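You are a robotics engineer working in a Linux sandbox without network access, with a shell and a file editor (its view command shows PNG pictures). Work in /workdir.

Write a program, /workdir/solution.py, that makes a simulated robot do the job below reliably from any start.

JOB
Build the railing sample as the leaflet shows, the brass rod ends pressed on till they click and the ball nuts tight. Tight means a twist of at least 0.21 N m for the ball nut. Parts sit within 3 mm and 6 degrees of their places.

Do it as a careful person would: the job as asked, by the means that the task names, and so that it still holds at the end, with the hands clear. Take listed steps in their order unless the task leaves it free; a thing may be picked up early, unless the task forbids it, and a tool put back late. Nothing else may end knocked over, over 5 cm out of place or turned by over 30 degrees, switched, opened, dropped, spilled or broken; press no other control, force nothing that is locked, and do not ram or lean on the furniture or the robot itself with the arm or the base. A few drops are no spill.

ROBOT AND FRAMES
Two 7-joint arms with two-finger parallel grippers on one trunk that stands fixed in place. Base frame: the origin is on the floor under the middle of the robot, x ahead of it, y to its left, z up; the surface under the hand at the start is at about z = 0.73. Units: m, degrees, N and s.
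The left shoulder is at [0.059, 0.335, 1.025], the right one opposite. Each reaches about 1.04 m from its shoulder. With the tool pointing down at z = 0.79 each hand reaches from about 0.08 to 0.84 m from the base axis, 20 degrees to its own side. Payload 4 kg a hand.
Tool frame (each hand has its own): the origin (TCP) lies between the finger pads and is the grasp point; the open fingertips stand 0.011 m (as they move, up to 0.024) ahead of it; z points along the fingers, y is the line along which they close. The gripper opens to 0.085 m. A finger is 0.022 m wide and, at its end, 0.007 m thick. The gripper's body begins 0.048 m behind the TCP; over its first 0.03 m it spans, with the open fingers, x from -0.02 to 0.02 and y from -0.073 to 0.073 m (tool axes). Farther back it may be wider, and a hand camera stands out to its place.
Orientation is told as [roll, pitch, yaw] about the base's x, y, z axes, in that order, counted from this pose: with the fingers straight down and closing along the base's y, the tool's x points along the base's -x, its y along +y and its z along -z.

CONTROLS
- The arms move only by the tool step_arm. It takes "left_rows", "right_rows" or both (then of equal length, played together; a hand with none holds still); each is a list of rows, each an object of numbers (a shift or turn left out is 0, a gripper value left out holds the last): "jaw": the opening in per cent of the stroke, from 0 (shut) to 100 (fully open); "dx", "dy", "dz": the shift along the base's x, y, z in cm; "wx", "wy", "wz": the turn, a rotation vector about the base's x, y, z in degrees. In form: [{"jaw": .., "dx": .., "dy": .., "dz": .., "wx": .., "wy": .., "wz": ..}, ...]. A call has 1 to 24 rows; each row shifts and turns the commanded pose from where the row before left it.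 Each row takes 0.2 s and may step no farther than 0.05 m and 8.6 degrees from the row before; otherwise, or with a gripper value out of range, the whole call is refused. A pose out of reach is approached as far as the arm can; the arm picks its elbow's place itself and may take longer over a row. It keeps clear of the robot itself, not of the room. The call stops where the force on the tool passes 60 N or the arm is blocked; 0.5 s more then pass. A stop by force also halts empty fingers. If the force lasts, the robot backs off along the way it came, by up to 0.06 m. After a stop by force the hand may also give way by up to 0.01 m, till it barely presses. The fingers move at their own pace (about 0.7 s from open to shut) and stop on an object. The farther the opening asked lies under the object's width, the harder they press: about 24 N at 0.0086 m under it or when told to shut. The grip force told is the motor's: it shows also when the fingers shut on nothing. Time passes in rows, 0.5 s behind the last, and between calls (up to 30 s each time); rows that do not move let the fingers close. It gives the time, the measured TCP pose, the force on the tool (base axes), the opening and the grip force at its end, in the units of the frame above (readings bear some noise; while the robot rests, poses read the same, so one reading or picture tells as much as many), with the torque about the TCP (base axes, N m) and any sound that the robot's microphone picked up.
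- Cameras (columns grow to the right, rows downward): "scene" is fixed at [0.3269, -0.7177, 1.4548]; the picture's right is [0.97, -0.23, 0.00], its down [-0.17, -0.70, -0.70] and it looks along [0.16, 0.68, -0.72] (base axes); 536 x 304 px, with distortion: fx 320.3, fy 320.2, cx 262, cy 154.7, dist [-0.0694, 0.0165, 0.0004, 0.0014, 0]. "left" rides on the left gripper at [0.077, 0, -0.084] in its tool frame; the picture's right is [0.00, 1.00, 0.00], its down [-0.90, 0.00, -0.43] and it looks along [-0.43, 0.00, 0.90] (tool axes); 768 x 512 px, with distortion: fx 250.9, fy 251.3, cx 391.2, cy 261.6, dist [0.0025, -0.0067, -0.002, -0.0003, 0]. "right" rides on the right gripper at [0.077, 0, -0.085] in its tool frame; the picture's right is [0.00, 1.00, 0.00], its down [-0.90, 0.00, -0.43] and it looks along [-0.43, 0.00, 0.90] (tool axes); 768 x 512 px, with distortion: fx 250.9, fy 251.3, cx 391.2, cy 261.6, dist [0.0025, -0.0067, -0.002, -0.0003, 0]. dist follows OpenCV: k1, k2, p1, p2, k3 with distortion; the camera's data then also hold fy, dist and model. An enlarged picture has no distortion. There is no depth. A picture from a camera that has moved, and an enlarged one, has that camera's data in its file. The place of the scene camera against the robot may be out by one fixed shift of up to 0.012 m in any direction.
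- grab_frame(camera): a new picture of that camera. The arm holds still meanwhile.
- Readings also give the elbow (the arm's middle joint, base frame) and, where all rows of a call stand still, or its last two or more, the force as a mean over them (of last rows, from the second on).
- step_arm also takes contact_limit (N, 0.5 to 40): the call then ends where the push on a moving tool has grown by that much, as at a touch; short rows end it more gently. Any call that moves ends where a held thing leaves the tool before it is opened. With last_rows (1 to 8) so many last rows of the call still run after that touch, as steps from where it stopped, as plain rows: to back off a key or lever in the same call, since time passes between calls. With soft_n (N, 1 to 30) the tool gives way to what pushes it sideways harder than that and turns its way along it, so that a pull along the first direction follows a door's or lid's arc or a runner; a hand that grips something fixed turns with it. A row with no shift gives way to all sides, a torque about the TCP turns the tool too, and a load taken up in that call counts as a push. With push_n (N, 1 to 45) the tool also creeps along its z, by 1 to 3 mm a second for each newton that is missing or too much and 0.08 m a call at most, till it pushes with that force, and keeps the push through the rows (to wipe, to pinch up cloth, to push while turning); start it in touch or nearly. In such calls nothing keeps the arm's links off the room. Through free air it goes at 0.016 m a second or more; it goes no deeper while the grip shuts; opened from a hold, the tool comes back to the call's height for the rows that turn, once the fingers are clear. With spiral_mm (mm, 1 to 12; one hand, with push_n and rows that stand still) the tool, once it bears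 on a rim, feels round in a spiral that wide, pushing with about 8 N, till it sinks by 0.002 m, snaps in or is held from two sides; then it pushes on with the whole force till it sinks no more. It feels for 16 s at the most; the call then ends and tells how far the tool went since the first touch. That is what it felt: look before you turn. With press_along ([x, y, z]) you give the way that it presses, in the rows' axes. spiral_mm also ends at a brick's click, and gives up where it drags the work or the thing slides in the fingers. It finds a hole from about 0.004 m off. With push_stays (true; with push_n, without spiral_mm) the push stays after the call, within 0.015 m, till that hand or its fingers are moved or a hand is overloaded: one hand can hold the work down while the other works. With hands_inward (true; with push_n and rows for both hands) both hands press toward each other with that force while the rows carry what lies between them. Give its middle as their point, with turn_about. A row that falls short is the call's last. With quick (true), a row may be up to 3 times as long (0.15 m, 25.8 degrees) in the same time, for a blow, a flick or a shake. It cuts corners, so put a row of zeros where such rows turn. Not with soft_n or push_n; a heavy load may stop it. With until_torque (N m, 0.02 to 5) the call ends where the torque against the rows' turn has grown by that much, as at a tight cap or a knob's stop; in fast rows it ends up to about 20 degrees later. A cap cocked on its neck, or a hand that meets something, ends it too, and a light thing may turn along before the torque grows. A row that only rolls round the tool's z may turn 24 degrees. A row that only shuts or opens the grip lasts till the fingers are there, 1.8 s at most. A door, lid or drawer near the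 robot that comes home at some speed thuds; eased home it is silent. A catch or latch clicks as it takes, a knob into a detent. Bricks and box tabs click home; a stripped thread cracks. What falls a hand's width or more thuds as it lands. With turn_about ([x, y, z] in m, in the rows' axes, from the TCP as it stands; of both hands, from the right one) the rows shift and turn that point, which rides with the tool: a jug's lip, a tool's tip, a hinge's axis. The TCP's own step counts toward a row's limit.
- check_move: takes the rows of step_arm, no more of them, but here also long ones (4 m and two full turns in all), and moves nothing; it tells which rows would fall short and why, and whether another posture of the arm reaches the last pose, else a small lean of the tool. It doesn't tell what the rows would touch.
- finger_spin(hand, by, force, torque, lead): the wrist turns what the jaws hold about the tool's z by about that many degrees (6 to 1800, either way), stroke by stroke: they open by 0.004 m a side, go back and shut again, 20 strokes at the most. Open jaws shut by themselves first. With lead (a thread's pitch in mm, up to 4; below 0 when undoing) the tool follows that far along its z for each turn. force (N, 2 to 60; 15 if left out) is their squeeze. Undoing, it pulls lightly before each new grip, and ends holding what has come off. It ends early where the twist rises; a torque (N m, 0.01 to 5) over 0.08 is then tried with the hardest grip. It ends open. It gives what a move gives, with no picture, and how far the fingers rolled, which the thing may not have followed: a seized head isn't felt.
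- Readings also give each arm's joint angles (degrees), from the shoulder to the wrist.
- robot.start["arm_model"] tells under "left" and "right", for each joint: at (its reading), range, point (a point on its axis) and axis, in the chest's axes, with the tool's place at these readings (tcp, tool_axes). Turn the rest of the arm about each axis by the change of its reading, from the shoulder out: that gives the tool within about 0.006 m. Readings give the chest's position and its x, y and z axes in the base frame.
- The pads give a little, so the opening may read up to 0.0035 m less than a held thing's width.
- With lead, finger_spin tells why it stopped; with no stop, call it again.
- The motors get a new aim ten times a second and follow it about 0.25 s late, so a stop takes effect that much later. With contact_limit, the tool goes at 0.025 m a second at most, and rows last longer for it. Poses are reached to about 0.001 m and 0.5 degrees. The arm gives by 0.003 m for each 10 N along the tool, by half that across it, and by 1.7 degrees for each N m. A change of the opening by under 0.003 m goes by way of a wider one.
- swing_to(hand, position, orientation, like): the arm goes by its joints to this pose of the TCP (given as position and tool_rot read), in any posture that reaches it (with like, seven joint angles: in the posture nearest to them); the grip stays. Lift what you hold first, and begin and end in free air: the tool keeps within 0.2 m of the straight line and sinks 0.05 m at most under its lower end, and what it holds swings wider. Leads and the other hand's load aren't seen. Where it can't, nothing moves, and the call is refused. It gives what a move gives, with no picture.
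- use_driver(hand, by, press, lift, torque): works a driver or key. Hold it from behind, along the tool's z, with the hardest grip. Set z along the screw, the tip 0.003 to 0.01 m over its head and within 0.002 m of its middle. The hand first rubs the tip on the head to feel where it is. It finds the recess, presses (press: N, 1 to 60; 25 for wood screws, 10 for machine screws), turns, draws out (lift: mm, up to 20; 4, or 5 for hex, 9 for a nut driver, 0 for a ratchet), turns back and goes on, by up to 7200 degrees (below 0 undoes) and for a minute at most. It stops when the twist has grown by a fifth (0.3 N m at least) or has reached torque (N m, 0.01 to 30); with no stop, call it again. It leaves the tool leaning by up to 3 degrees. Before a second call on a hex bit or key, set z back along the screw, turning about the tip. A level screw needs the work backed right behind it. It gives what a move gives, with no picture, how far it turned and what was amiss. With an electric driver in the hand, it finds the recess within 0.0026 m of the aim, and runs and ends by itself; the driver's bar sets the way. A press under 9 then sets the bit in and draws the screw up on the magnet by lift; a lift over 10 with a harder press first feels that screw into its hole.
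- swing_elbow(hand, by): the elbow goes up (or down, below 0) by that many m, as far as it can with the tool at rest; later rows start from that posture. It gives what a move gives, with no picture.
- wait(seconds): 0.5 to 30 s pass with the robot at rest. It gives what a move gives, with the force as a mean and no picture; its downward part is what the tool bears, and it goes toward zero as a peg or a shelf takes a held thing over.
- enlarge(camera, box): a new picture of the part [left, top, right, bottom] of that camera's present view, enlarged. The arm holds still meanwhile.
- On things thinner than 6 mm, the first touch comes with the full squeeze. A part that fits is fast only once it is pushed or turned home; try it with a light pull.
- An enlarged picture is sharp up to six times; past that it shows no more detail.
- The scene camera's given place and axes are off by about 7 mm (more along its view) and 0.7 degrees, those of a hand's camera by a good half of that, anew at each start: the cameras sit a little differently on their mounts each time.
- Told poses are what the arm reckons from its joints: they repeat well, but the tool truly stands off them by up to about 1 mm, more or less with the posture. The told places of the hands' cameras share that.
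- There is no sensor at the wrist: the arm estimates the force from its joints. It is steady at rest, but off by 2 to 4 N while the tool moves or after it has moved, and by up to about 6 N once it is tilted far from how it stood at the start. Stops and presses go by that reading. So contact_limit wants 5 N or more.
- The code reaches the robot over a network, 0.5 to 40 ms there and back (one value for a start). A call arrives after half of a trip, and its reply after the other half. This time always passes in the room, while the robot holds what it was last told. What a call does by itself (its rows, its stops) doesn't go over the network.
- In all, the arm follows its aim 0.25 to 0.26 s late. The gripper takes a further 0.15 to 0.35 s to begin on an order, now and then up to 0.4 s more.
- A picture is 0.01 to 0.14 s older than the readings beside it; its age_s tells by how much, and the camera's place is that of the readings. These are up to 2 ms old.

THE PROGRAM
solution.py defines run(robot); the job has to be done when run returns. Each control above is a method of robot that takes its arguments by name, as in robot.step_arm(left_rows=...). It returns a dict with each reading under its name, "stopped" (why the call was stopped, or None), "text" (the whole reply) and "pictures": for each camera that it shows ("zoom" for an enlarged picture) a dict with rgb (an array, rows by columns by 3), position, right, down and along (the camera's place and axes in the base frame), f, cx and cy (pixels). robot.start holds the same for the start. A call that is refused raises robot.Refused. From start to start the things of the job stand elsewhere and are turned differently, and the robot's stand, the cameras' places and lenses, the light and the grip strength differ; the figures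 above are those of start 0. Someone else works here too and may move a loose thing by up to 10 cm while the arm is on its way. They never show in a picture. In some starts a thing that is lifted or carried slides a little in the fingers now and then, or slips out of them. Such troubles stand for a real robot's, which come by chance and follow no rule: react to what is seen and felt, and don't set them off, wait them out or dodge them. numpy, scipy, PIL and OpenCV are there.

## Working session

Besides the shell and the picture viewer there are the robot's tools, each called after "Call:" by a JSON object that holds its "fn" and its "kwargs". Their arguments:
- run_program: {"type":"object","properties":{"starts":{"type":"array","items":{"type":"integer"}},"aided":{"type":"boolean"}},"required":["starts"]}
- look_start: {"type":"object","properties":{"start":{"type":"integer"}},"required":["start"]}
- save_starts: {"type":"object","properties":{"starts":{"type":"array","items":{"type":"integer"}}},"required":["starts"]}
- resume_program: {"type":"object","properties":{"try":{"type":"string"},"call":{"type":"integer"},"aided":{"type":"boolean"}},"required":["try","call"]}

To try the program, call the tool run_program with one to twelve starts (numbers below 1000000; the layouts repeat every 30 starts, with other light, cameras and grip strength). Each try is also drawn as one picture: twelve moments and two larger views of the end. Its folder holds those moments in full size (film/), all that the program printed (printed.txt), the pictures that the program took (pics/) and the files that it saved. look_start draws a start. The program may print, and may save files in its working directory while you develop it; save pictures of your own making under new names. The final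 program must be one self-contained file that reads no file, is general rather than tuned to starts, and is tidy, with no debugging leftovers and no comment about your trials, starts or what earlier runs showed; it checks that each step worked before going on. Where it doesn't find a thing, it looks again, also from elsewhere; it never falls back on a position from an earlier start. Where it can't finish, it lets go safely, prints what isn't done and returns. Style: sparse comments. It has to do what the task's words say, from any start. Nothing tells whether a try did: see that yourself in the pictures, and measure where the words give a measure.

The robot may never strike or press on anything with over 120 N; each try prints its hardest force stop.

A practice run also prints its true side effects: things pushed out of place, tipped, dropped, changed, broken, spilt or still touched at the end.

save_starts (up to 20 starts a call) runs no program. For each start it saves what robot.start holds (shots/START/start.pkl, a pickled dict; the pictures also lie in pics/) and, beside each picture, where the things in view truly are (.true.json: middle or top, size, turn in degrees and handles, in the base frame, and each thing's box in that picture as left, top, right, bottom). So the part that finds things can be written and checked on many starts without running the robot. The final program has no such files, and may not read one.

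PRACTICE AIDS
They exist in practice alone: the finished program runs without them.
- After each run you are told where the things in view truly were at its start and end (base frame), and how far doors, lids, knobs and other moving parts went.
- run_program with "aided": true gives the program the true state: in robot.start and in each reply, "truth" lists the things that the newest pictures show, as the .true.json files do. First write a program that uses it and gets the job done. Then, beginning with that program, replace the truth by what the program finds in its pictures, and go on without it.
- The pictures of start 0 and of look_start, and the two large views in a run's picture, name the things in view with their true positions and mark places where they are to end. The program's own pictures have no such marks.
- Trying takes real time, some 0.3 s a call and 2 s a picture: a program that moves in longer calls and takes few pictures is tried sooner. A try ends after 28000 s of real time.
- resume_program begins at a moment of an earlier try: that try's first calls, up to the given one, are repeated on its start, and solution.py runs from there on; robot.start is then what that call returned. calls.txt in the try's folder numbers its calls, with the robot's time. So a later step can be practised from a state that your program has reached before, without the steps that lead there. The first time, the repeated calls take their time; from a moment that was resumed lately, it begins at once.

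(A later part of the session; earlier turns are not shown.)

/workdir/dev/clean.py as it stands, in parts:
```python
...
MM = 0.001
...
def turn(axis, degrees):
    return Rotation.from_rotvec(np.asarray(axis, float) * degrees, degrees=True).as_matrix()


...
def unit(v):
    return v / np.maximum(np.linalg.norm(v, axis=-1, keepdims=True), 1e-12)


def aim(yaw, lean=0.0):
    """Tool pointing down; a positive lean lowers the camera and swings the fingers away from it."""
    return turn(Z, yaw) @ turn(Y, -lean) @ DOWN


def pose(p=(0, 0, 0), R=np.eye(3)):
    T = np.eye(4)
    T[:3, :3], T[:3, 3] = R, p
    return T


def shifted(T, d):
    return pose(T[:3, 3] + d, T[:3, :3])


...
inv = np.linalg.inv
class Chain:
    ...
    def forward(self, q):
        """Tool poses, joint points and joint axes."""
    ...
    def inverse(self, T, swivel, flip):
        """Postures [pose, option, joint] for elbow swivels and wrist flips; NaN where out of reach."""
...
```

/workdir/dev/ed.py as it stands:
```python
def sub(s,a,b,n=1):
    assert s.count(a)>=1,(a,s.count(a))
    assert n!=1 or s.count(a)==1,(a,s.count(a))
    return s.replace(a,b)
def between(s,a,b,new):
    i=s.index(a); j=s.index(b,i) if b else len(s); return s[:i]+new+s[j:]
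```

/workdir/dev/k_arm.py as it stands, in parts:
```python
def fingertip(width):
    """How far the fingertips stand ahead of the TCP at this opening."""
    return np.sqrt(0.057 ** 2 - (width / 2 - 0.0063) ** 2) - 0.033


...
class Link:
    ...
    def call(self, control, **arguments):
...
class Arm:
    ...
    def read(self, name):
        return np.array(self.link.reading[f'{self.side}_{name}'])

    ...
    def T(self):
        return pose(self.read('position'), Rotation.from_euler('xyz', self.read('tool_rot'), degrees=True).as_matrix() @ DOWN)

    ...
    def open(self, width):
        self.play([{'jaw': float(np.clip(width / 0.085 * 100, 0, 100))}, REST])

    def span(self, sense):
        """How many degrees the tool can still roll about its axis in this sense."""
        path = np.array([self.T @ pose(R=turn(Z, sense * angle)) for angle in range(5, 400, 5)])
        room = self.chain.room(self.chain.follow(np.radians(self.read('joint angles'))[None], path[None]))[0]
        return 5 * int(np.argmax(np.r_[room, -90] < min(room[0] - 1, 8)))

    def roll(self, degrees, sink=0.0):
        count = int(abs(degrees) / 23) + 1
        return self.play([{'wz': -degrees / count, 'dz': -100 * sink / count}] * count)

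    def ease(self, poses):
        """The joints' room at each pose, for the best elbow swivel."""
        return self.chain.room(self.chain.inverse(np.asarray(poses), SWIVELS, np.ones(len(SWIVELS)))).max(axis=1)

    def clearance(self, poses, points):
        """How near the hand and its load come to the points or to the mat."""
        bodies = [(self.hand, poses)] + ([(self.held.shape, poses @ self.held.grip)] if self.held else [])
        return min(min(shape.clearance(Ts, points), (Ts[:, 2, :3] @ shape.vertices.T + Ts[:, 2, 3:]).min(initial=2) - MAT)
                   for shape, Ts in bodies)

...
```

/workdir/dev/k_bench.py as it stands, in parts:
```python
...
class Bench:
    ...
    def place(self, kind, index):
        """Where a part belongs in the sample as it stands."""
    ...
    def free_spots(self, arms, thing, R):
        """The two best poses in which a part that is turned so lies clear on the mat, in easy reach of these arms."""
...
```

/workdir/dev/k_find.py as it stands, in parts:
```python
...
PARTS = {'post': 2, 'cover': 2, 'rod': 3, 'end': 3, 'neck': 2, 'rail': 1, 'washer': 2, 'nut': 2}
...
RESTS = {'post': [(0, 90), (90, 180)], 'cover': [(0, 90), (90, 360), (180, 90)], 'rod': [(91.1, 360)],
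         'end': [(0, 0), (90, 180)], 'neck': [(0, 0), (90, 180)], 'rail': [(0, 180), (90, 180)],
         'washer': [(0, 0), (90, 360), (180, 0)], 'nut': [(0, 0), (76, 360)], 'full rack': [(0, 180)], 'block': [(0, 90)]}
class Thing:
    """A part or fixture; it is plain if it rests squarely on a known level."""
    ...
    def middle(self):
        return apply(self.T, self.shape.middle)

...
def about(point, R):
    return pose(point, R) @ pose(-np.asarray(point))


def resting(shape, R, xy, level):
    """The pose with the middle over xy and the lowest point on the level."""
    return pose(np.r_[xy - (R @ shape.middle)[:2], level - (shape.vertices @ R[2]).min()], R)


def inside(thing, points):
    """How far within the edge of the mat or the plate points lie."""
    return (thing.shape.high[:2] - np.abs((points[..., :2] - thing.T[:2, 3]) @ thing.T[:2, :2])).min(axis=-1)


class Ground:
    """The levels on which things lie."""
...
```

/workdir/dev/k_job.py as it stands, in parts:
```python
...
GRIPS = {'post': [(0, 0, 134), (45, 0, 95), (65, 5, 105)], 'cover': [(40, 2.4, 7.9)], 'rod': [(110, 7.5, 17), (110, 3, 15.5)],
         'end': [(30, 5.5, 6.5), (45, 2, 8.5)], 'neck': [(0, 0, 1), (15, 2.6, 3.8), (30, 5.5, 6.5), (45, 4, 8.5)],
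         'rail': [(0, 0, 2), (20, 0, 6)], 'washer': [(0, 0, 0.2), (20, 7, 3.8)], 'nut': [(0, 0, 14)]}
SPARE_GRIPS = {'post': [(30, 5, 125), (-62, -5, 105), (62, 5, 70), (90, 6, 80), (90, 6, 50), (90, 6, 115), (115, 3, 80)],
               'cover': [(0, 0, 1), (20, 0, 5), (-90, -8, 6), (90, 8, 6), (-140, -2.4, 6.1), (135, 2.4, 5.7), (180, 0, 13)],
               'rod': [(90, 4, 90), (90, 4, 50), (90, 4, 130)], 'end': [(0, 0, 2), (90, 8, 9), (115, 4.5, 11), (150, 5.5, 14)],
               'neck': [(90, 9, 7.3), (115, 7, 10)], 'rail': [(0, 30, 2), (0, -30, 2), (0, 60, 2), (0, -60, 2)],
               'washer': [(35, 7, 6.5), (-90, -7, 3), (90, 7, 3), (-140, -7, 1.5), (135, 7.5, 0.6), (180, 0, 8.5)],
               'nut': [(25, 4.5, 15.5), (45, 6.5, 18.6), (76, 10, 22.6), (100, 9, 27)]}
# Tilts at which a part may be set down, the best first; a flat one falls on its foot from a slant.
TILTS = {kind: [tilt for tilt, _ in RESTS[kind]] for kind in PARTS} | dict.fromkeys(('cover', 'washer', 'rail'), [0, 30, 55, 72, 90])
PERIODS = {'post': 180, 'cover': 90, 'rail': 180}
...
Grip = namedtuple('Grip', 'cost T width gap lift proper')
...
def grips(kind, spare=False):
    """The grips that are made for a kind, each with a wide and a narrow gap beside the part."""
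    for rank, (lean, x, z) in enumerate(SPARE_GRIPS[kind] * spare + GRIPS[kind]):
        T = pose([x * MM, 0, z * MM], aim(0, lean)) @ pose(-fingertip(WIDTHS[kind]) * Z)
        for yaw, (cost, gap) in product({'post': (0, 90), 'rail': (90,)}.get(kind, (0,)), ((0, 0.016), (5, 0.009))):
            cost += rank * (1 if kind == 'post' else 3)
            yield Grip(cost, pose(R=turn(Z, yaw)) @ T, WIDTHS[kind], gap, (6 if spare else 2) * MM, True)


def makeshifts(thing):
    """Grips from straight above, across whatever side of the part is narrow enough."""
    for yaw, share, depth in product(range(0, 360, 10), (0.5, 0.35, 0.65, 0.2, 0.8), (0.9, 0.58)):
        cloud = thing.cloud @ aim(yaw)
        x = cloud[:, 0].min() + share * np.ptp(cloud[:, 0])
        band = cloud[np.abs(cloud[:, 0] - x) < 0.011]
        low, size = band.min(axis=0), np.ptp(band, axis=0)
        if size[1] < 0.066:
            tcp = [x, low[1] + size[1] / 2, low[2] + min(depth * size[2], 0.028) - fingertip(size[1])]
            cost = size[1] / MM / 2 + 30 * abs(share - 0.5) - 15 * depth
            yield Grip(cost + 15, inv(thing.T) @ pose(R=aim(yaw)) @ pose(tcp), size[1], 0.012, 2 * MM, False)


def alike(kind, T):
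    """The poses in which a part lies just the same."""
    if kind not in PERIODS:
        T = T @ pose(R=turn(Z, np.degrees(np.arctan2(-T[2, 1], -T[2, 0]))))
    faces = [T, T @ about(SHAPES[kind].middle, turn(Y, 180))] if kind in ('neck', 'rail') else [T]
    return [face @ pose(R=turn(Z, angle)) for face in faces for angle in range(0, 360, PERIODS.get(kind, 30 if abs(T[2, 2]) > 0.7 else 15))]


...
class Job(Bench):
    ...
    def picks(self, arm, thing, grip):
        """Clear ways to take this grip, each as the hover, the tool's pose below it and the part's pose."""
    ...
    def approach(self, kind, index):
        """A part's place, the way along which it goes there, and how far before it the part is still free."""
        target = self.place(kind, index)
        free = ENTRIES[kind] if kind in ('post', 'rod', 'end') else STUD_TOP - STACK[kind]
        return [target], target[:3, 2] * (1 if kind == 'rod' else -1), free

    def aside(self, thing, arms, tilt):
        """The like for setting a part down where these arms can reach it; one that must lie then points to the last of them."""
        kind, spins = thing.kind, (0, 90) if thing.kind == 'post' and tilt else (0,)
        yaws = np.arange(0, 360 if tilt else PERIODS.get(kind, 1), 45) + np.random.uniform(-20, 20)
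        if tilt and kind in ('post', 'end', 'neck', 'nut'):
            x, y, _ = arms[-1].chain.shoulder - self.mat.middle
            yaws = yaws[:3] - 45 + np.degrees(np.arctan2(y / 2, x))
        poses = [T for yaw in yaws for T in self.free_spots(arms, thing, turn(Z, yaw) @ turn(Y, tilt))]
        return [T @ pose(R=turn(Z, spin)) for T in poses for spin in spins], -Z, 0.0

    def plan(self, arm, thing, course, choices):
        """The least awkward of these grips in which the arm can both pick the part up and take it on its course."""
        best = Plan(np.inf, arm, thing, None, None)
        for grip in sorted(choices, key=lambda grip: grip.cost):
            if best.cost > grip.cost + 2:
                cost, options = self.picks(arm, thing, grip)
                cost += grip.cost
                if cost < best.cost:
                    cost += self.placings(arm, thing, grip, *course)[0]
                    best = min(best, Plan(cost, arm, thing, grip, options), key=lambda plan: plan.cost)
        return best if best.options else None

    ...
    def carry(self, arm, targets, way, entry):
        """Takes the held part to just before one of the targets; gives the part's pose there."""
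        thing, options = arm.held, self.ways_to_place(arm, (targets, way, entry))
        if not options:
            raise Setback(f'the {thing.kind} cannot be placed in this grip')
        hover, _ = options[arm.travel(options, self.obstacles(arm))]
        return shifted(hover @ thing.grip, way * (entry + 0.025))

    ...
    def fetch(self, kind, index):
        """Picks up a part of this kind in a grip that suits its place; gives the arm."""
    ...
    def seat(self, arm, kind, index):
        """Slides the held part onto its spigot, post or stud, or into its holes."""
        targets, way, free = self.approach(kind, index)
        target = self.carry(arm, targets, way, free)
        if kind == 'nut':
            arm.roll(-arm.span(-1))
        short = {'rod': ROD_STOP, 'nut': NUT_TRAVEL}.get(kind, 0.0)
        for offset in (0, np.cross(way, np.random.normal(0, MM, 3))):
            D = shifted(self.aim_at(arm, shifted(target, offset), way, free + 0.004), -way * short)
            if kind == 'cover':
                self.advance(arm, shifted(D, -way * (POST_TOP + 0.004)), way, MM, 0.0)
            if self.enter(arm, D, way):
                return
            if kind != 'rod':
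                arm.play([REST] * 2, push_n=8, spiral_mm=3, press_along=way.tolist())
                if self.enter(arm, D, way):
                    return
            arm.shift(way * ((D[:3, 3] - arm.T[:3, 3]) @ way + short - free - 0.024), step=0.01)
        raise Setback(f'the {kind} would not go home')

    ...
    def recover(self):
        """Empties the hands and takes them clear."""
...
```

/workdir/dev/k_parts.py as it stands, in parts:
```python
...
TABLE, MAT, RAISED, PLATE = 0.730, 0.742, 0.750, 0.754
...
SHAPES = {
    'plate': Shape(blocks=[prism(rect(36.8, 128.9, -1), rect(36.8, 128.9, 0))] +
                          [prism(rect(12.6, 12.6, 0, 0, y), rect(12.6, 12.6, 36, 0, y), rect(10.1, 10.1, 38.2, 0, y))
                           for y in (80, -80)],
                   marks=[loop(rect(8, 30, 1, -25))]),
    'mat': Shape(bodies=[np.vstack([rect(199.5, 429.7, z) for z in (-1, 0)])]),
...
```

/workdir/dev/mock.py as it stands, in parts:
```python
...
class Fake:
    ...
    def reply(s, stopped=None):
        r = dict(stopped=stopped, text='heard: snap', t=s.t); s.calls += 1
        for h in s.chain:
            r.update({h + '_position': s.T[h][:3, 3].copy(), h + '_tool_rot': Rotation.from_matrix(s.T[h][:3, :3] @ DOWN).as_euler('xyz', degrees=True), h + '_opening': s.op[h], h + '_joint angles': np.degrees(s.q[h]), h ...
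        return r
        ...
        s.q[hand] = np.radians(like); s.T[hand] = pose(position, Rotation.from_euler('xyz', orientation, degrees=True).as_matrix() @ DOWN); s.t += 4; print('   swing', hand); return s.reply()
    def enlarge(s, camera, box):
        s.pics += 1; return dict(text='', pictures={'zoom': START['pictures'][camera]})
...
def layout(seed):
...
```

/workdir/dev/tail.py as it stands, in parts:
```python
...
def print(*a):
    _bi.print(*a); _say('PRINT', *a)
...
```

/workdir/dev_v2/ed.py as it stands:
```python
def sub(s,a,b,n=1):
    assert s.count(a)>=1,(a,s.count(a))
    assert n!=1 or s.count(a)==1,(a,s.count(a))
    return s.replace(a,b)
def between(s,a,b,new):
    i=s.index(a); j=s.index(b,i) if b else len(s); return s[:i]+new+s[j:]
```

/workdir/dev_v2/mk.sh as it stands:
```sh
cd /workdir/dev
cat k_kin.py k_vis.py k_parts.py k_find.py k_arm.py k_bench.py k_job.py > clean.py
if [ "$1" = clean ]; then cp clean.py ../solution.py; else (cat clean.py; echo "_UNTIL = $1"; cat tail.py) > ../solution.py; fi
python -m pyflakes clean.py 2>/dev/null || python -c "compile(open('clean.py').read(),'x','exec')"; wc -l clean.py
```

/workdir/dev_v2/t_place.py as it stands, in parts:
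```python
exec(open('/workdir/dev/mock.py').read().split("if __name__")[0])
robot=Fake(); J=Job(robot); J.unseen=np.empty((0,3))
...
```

```bash
cd /workdir; cat > /tmp/e.py <<'E'
exec(open('/workdir/dev/ed.py').read())
p='/workdir/dev/k_arm.py'; s=open(p).read()
s=sub(s,"""    def ease(self""","""    def wind_back(self):
        \"\"\"Rolls the tool back as far as it goes, and raises the elbow if that leaves only a short stroke.\"\"\"
        for _ in range(4):
            self.roll(-self.span(-1))
            if self.span(1) > 240:
                return
            self.link.call('swing_elbow', hand=self.side, by=0.03)

    def ease(self""")
open(p,'w').write(s)
p='/workdir/dev/k_job.py'; s=open(p).read()
s=sub(s,"arm.roll(-arm.span(-1))","arm.wind_back()",2)
open(p,'w').write(s)
p='/workdir/dev/mock.py'; s=open(p).read()
s=sub(s,"    def enlarge(","""    def swing_elbow(s, hand, by):
        c = s.chain[hand]; qs = c.inverse(s.T[hand][None], np.radians(np.arange(-10, 100)), np.ones(110))[0]; z = c.forward(qs)[1][:, 3, 2]; want = c.forward(s.q[hand][None])[1][0, 3, 2] + by
        q = qs[np.argmin(np.abs(z - want))]; q = s.q[hand] + (q - s.q[hand] + np.pi) % (2 * np.pi) - np.pi; print('   elbow', hand); s.q[hand] = np.clip(q, c.low + .01, c.high - .01); return s.reply()
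    def enlarge(""")
open(p,'w').write(s)
E
python /tmp/e.py; sh dev/mk.sh None
cat > dev/t_drop.py <<'E'
"""Planning test: one part dropped against something; can it be fetched?"""
import sys
_a, sys.argv = sys.argv, sys.argv[:1]
exec(open('/workdir/dev/mock.py').read())
def gap(t, cloud): return t.shape.clearance([t.T], cloud, 0.03)
def case(seed):
    g = np.random.default_rng(seed); P, mat, fix, loose = layout(seed); robot = Fake(); notes = []
    kind = list(PARTS)[seed % 8]; index = int(g.integers(PARTS[kind]))
    class J(Job):
        def pick(self, plan, views):
            robot.width[plan.arm.side] = plan.grip.width; super().pick(plan, views); notes.append(f"{plan.arm.side[0]}{'' if plan.grip.proper else 'M'}{np.degrees(np.arccos(np.clip(-plan.grip.T[2, 2], -1, 1))):.0f}c{plan.cost:.0f}")
        def set_down(self, arm, course):
            notes.append(f'>{np.degrees(np.arccos(np.clip(course[0][0][2, 2], -1, 1))):.0f}'); arm.held.put = 1; super().set_down(arm, course)
        def hunt(self, kind): self.missed.pop(kind, None)
    j = J(robot); j.plate, j.mat, j.fixtures, j.loose = fix[0], mat, fix, loose; j.ground = Ground(mat, fix[0]); j.unseen = np.empty((0, 3))
    for k, i in [(k, i) for k, n in PARTS.items() for i in range(n)]:
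        j.loose.remove(next(t for t in j.loose if t.kind == k))
        if (k, i) == (kind, index): break
        j.built[k, i] = Thing(k, j.place(k, i))
    j.loose = [t for t in j.loose if t.kind != kind]
    cloud = j.cloud(); low = cloud[cloud[:, 2] > MAT + .002]
    while True:
        tilt = RESTS[kind][g.integers(len(RESTS[kind]))][0] if g.random() < .4 or kind in ('cover', 'washer', 'rail') else RESTS[kind][-1][0]
        R = turn(Z, g.uniform(0, 360)) @ turn(Y, tilt) @ turn(Z, 90 * g.integers(2) * (kind == 'post'))
        xy = P[:2, 3] + [g.uniform(-.17, .17), g.uniform(-.33, .33)]; t = Thing(kind, resting(SHAPES[kind], R, xy, MAT), .7, False)
        if gap(t, low) > 0.001 and not inside(fix[0], t.cloud).max() > 0:
            way = unit((P[:3, 3] - t.middle) * [1, 1, 0]); how = 'touch'
            for _ in range(300):
                if gap(t, low) < .0012: break
                t.T = shifted(t.T, way * .0005)
            else: how = 'free'
            break
        if t.shape.radius > .03 and inside(fix[0], t.cloud).max() > .005:
            best = None; ax = unit(np.cross(Z, P[:3, 3] - t.middle))
            for a, b in product(np.arange(-20, 21, 2), (ax, t.T[:3, 0] * [1, 1, 0], t.T[:3, 1] * [1, 1, 0])):
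                if np.linalg.norm(b) < .5: continue
                u = Thing(kind, about(t.middle, turn(unit(b), a)) @ t.T, .7, False); c = u.cloud
                u.T = shifted(u.T, Z * (np.where(inside(fix[0], c) > 0, PLATE, MAT) - c[:, 2]).max())
                if best is None or u.middle[2] < best.middle[2]: best = u
            t = best; how = 'on plate'
            if gap(t, low[low[:, 2] > PLATE + .002]) > .001: break
    j.loose.append(t); t0 = time.process_time(); desc = f'{seed} {kind}{index} {how} tilt {np.degrees(np.arccos(t.T[2, 2])):.0f} at {(t.middle - P[:3, 3])[:2].round(2)}'
    for attempt in range(3):
        try:
            if attempt: j.recover()
            arm = j.fetch(kind, index); j.carry(arm, *j.approach(kind, index)); res = 'ok'; break
        except Setback as e: notes.append(str(e)); res = 'FAIL'
    print(res, desc, ' '.join(notes), f'cpu {time.process_time() - t0:.0f}', flush=True)
for s in range(int(_a[1]), int(_a[2])):
    try: case(s)
    except Exception: print(s, traceback.format_exc()[-700:])
E
export OMP_NUM_THREADS=1 OPENBLAS_NUM_THREADS=1; (timeout 550 python dev/t_drop.py 0 24 > /tmp/d0.txt 2>&1 &  timeout 550 python dev/t_drop.py 24 48 > /tmp/d1.txt 2>&1; wait); cat /tmp/d0.txt /tmp/d1.txt | cut -c1-220
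```

```text
1782 clean.py
ok 0 post1 touch tilt 90 at [0.11 0.27] l90c3 >90 l30c0 >0 l0c0 cpu 9
ok 1 cover0 touch tilt 180 at [-0.07  0.13] r140c17 >72 l40c0 cpu 12
ok 2 rod2 touch tilt 91 at [-0.08  0.1 ] l90c6 >91 l110c3 cpu 8
ok 3 end2 touch tilt 0 at [-0.05 -0.02] r45c22 >0 r30c0 cpu 5
ok 4 neck1 touch tilt 90 at [-0.05  0.02] r45c13 cpu 6
ok 5 rail0 touch tilt 90 at [0.1  0.16] lM90c77 >30 l20c38 >0 l0c0 cpu 38
ok 6 washer0 touch tilt 90 at [0.05 0.03] l90c25 >55 l0c0 cpu 16
ok 7 nut1 touch tilt 76 at [-0.05 -0.08] r76c34 >76 r45c3 >0 r0c0 cpu 14
ok 8 post1 on plate tilt 90 at [0.04 0.1 ] l30c6 >0 l0c2 cpu 18
ok 9 cover0 touch tilt 180 at [0.06 0.22] l140c12 >72 l40c0 cpu 11
ok 10 rod2 touch tilt 91 at [ 0.08 -0.22] r90c1 >91 l110c3 cpu 9
ok 11 end0 touch tilt 90 at [0.05 0.03] l45c29 >0 r30c0 cpu 12
ok 12 neck1 touch tilt 90 at [-0.05 -0.05] rM90c25 >90 l45c9 cpu 17
ok 13 rail0 free tilt 90 at [0.08 0.18] lM90c78 >30 l0c19 >0 l0c0 cpu 39
FAIL 14 washer0 free tilt 180 at [0.   0.01] there is no way to grip the washer there is no way to grip the washer there is no way to grip the washer cpu 51
   UNWIND left nut ['set_down', 'carry'] q [   4.   42.  -29.  125.  149.   19. -104.] from [0.51 0.09 0.8 ] to [ 0.48 -0.15  0.8 ] 10 joints elbow [1, 0, 1, 1, 1]
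   swing left
ok 15 nut1 touch tilt 76 at [-0.06  0.02] l45c17 >0 l0c0 cpu 28
ok 16 post1 free tilt 0 at [-0.06  0.08] l0c0 cpu 1
ok 17 cover1 touch tilt 180 at [-0.07 -0.05] l140c12 >72 r40c0 cpu 8
ok 18 rod2 touch tilt 91 at [0.14 0.25] l110c3 cpu 1
FAIL 19 end1 touch tilt 90 at [-0.05 -0.04] there is no way to grip the end there is no way to grip the end there is no way to grip the end cpu 15
ok 20 neck1 touch tilt 0 at [ 0.05 -0.03] rM0c30 >0 r0c0 cpu 19
ok 21 rail0 touch tilt 0 at [0.11 0.08] l0c0 cpu 3
ok 22 washer1 touch tilt 90 at [-0.01  0.24] l90c10 >30 l20c3 cpu 12
ok 23 nut0 touch tilt 76 at [-0.06  0.04] l100c24 >76 r25c11 >0 l0c0 cpu 24
ok 24 post0 on plate tilt 90 at [0.   0.04] l30c8 >0 l0c0 cpu 12
ok 25 cover1 touch tilt 0 at [-0.16 -0.19] r40c0 cpu 5
ok 26 rod2 touch tilt 91 at [ 0.07 -0.17] r90c4 >91 r90c0 >91 r90c2 >91 r90c0 >91 l110c6 cpu 15
ok 27 end0 free tilt 90 at [0.06 0.07] l45c30 >0 r30c2 cpu 11
ok 28 neck1 touch tilt 90 at [-0.11 -0.21] r45c13 cpu 5
ok 29 rail0 touch tilt 90 at [-0.08 -0.24] rM90c78 >30 r0c16 >0 r0c0 cpu 44
FAIL 30 washer0 free tilt 0 at [0.04 0.1 ] there is no way to grip the washer there is no way to grip the washer there is no way to grip the washer cpu 54
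   UNWIND right None ['pick', 'pick'] q [ 15.  48. -21.  55.   7.  83. -61.] from [ 0.57 -0.06  0.94] to [ 0.55 -0.06  0.83] 1 joints elbow [0, 0, 0, 1, 1]
   swing right
ok 31 nut1 free tilt 76 at [ 0.03 -0.16] r25c0 >0 r0c0 cpu 10
ok 32 post1 touch tilt 0 at [-0.06 -0.01] r0c0 cpu 1
ok 33 cover1 touch tilt 0 at [ 0.01 -0.16] r0c5 >0 r40c0 cpu 4
ok 34 rod0 touch tilt 91 at [ 0.05 -0.01] r90c32 >91 l110c6 cpu 12
ok 35 end0 touch tilt 90 at [ 0.13 -0.23] r45c33 >0 r30c0 cpu 6
ok 36 neck0 touch tilt 0 at [0.05 0.01] r30c22 >0 r0c0 cpu 27
ok 37 rail0 on plate tilt 90 at [ 0.07 -0.12] rM90c79 >30 r0c0 cpu 38
ok 38 washer0 touch tilt 90 at [ 0.14 -0.29] r35c17 >0 r0c0 cpu 15
ok 39 nut1 touch tilt 76 at [-0.06  0.04] l100c22 >76 l45c3 >0 r0c0 cpu 17
ok 40 post1 touch tilt 90 at [-0.14  0.12] lM90c23 >90 l62c2 >0 l0c0 cpu 22
ok 41 cover1 touch tilt 180 at [ 0.07 -0.06] l140c19 >72 l40c3 cpu 9
ok 42 rod0 touch tilt 91 at [-0.04 -0.01] l90c30 >91 l110c3 cpu 7
FAIL 43 end1 touch tilt 90 at [ 0.02 -0.14] there is no way to grip the end there is no way to grip the end there is no way to grip the end cpu 18
ok 44 neck1 touch tilt 90 at [0.03 0.24] l45c29 >0 l15c3 cpu 12
ok 45 rail0 touch tilt 90 at [0.01 0.29] lM90c76 >30 l0c0 cpu 35
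ok 46 washer1 touch tilt 180 at [ 0.13 -0.24] r140c10 >72 r0c0 cpu 16
ok 47 nut0 touch tilt 76 at [-0.11  0.24] l100c22 >76 l45c11 >0 l0c0 cpu 13
```

```bash
cd /workdir; cat > /tmp/e.py <<'E'
exec(open('/workdir/dev/ed.py').read())
p='/workdir/dev/k_job.py'; s=open(p).read()
s=between(s,"SPARE_GRIPS = {","# Tilts at",'''SPARE_GRIPS = {'post': [(30, 5, 125), (-62, -5, 105), (62, 5, 70)], 'end': [(0, 0, 2)], 'nut': [(25, 4.5, 15.5), (45, 6.5, 18.6)],
               'cover': [(0, 0, 1), (20, 0, 5), (-90, -8, 6), (90, 8, 6), (-140, -2.4, 6.1), (135, 2.4, 5.7)],
               'washer': [(35, 7, 6.5), (-90, -7, 3), (90, 7, 3), (-140, -7, 1.5), (135, 7.5, 0.6)]}
''')
s=sub(s,"enumerate(SPARE_GRIPS[kind] * spare + GRIPS[kind])","enumerate(SPARE_GRIPS.get(kind, []) * spare + GRIPS[kind])")
s=between(s,"def makeshifts(","def alike(",'''def makeshifts(thing):
    """Grips from above on a part however it lies: square to a long one, across any side of a small one."""
    heading = np.degrees(np.arctan2(*np.linalg.svd(thing.cloud[:, :2] - thing.middle[:2], full_matrices=False)[2][0, ::-1]))
    yaws = heading + np.arange(0, 360, 180 if thing.shape.radius > 0.05 else 15)
    for yaw, lean, share, depth in product(yaws, (0, 20, -20), (0.5, 0.35, 0.65, 0.2, 0.8), (0.9, 0.75, 0.58)):
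        cloud = thing.cloud @ aim(yaw)
        x = cloud[:, 0].min() + share * np.ptp(cloud[:, 0])
        band = cloud[np.abs(cloud[:, 0] - x) < 0.011]
        low, (_, width, height) = band.min(axis=0), np.ptp(band, axis=0)
        if width < 0.066:
            tips = pose(aim(yaw) @ [x, low[1] + width / 2, low[2] + min(depth * height, 0.028)], aim(yaw, lean))
            cost = width / MM / 2 + abs(lean) / 4 + 30 * abs(share - 0.5) + 15 * (1 - depth)
            yield Grip(cost, inv(thing.T) @ tips @ pose(-fingertip(width) * Z), width, 0.012, MM, False)


''')
s=between(s,"    def aside(self","    def plan(",'''    def aside(self, thing, arms, tilt):
        """The like for setting a part down where these arms can reach it; one that must lie is turned to suit the last of them."""
        kind, spins = thing.kind, (0, 90) if thing.kind == 'post' and tilt else (0,)
        yaws = np.arange(0, 360 if tilt else PERIODS.get(kind, 1), 45) + np.random.uniform(0, 45)
        poses = [T for yaw in yaws for T in self.free_spots(arms, thing, turn(Z, yaw) @ turn(Y, tilt))]
        if tilt > 75:
            poses = [T for T in poses if any(self.picks(arms[-1], Thing(kind, T), grip)[1] for grip in grips(kind, True))] or poses
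        return [T @ pose(R=turn(Z, spin)) for T in poses for spin in spins], -Z, 0.0

''')
open(p,'w').write(s)
E
python /tmp/e.py; sh dev/mk.sh None
sed -i 's/cloud = j.cloud(); low = cloud\[cloud\[:, 2\] > MAT + .002\]/cloud = np.vstack([j.cloud(), fix[0].cloud[fix[0].cloud[:, 2] < PLATE + .001] - .007 * Z]); low = cloud[cloud[:, 2] > MAT + .002]/' dev/t_drop.py
export OMP_NUM_THREADS=1 OPENBLAS_NUM_THREADS=1; (timeout 570 python dev/t_drop.py 0 24 > /tmp/d0.txt 2>&1 &  timeout 570 python dev/t_drop.py 24 48 > /tmp/d1.txt 2>&1; wait); cat /tmp/d0.txt /tmp/d1.txt | cut -c1-160
```

```text
1780 clean.py
ok 0 post1 touch tilt 90 at [0.11 0.27] lM90c18 >90 l30c0 >0 l0c0 cpu 13
ok 1 cover0 touch tilt 180 at [-0.07  0.13] r140c17 >72 r40c4 cpu 10
ok 2 rod2 touch tilt 91 at [-0.08  0.1 ] lM91c13 >91 r110c12 >91 l110c3 cpu 17
ok 3 end2 touch tilt 0 at [-0.05 -0.02] r45c13 >0 r30c0 cpu 5
ok 4 neck1 touch tilt 90 at [-0.05  0.02] r45c13 cpu 5
ok 5 rail0 touch tilt 90 at [0.1  0.16] lM90c27 >55 rM125c33 >30 r20c26 >0 l20c12 cpu 72
ok 6 washer0 touch tilt 90 at [0.05 0.03] l90c25 >55 l0c0 cpu 15
ok 7 nut1 touch tilt 76 at [-0.05 -0.08] rM82c34 >76 r25c0 >0 r0c0 cpu 26
ok 8 post1 on plate tilt 90 at [0.04 0.1 ] l30c6 >0 r45c1 cpu 9
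ok 9 cover0 touch tilt 180 at [0.06 0.22] l140c12 >72 l40c0 cpu 9
ok 10 rod2 touch tilt 91 at [ 0.08 -0.22] rM91c12 >91 l110c3 cpu 10
ok 11 end0 touch tilt 90 at [0.05 0.03] l45c20 >0 r30c0 cpu 12
ok 12 neck1 touch tilt 90 at [-0.05 -0.05] rM95c25 >90 l45c9 cpu 53
ok 13 rail0 free tilt 90 at [0.08 0.18] lM90c27 >55 lM125c33 >30 l0c16 >0 l0c0 cpu 68
ok 14 washer0 touch tilt 180 at [0.02 0.15] l140c9 >72 l0c0 cpu 23
ok 15 nut1 touch tilt 76 at [-0.06  0.02] l45c17 >0 l0c0 cpu 9
ok 16 post1 free tilt 0 at [-0.06  0.08] l0c0 cpu 2
ok 17 cover1 touch tilt 180 at [-0.07 -0.05] l140c12 >72 l40c0 cpu 10
ok 18 rod2 touch tilt 91 at [0.14 0.25] l110c3 cpu 2
ok 19 end1 touch tilt 90 at [-0.05 -0.04] rM90c32 >90 r45c3 cpu 30
ok 20 neck1 touch tilt 0 at [ 0.05 -0.03] rM0c30 >0 r0c0 cpu 31
ok 21 rail0 touch tilt 0 at [0.11 0.08] l0c0 cpu 2
ok 22 washer1 touch tilt 90 at [-0.01  0.24] l90c10 >30 r0c0 cpu 13
ok 23 nut0 touch tilt 76 at [-0.06  0.04] lM95c31 >76 r25c2 >0 l0c0 cpu 37
ok 24 post0 on plate tilt 90 at [0.   0.04] l30c8 >0 l0c0 cpu 9
ok 25 cover1 touch tilt 0 at [-0.16 -0.19] r40c0 cpu 4
ok 26 rod2 touch tilt 91 at [ 0.07 -0.17] rM91c8 >91 l110c3 cpu 14
ok 27 end0 free tilt 90 at [0.06 0.07] l45c21 >0 r30c2 cpu 9
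ok 28 neck1 touch tilt 90 at [-0.11 -0.21] r45c13 cpu 5
ok 29 rail0 touch tilt 90 at [-0.08 -0.24] rM90c29 >55 rM125c33 >30 r0c16 >0 r0c0 cpu 67
ok 30 washer0 touch tilt 0 at [0.05 0.14] l20c3 cpu 4
   UNWIND right None ['pick', 'pick'] q [ 15.  48. -21.  55.   7.  83. -61.] from [ 0.57 -0.06  0.94] to [ 0.55 -0.06  0.83] 1 joints elbow [0, 0, 0, 1, 1]
   swing right
ok 31 nut1 free tilt 76 at [ 0.03 -0.16] r25c0 >0 r0c0 cpu 9
ok 32 post1 touch tilt 0 at [-0.06 -0.01] r0c0 cpu 2
ok 33 cover1 touch tilt 0 at [ 0.01 -0.16] r0c10 >0 r40c0 cpu 5
FAIL 34 rod0 touch tilt 91 at [ 0.05 -0.01] there is no way to grip the rod there is no way to grip the rod there is no way to grip the rod cpu 23
ok 35 end0 touch tilt 90 at [ 0.13 -0.23] r45c24 >0 r30c0 cpu 6
ok 36 neck0 touch tilt 0 at [0.05 0.01] r30c16 >0 r0c0 cpu 23
ok 37 rail0 on plate tilt 90 at [ 0.07 -0.12] rM90c28 >55 rM125c33 >30 rM150c63 >0 l0c0 >0 r0c0 cpu 94
ok 38 washer0 touch tilt 90 at [ 0.14 -0.29] r35c17 >0 r0c0 cpu 15
ok 39 nut1 touch tilt 76 at [-0.06  0.04] lM90c30 >76 r45c12 >0 r0c0 cpu 27
ok 40 post1 touch tilt 90 at [-0.14  0.12] lM90c22 >90 r45c11 cpu 14
ok 41 cover1 touch tilt 180 at [ 0.07 -0.06] l140c19 >72 l40c0 cpu 10
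ok 42 rod0 touch tilt 91 at [-0.05 -0.01] r110c30 >91 l110c13 cpu 9
ok 43 end1 touch tilt 90 at [ 0.02 -0.14] rM90c31 >90 r45c30 >0 r30c0 cpu 29
ok 44 neck1 touch tilt 90 at [0.03 0.24] l45c23 >0 l15c3 cpu 11
ok 45 rail0 touch tilt 90 at [0.01 0.29] lM90c27 >55 lM125c33 >30 lM150c63 >0 l0c0 >0 l0c0 cpu 92
ok 46 washer1 touch tilt 180 at [ 0.13 -0.24] r140c10 >72 r0c0 cpu 12
ok 47 nut0 touch tilt 76 at [-0.11  0.24] rM57c42 >0 l0c0 cpu 27
```

```bash
cd /workdir; ls; ls dev; wc -l solution.py dev/*.py
```

```text
dev
dev_v1
dev_v2
pics
runs
shots
solution.py
start0
cal.pkl
cal_old.pkl
clean.py
dv.py
ed.py
k_arm.py
k_bench.py
k_find.py
k_job.py
k_kin.py
k_parts.py
k_vis.py
lib.py
mk.sh
mock.py
mont.py
p1.py
p10.py
p11.py
p12.py
p13.py
p14.py
p2.py
p3.py
p4.py
p5.py
p6.py
p7.py
p8.py
p9.py
par.sh
pm.sh
probe2.py
probe3.py
probe_lib.py
rl.py
state.py
t_a.py
t_all.py
t_ba.py
t_cal.py
t_cal2.py
t_dims.py
t_dims2.py
t_drop.py
t_find.py
t_fing.py
t_fix.py
t_flip.py
t_holes.py
t_leaf.py
t_pinv.py
t_place.py
t_rg.py
t_rg2.py
t_rg3.py
t_route.py
t_shown.py
t_x.py
tail.py
x_rg.py
  1861 solution.py
  1780 dev/clean.py
    56 dev/dv.py
     6 dev/ed.py
   288 dev/k_arm.py
   241 dev/k_bench.py
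   289 dev/k_find.py
   507 dev/k_job.py
   122 dev/k_kin.py
    57 dev/k_parts.py
   276 dev/k_vis.py
     8 dev/lib.py
   104 dev/mock.py
    15 dev/mont.py
    24 dev/p1.py
    18 dev/p10.py
    24 dev/p11.py
    35 dev/p12.py
    27 dev/p13.py
    37 dev/p14.py
    32 dev/p2.py
    17 dev/p3.py
    21 dev/p4.py
    19 dev/p5.py
    21 dev/p6.py
    36 dev/p7.py
    31 dev/p8.py
     8 dev/p9.py
    76 dev/probe2.py
    21 dev/probe3.py
    53 dev/probe_lib.py
    20 dev/rl.py
    11 dev/state.py
     5 dev/t_a.py
    11 dev/t_all.py
    34 dev/t_ba.py
    15 dev/t_cal.py
    13 dev/t_cal2.py
    38 dev/t_dims.py
    41 dev/t_dims2.py
    51 dev/t_drop.py
    19 dev/t_find.py
    19 dev/t_fing.py
    14 dev/t_fix.py
    13 dev/t_flip.py
    21 dev/t_holes.py
    15 dev/t_leaf.py
    29 dev/t_pinv.py
    15 dev/t_place.py
     9 dev/t_rg.py
    12 dev/t_rg2.py
    26 dev/t_rg3.py
    15 dev/t_route.py
    21 dev/t_shown.py
    14 dev/t_x.py
    80 dev/tail.py
    14 dev/x_rg.py
  6685 total
```

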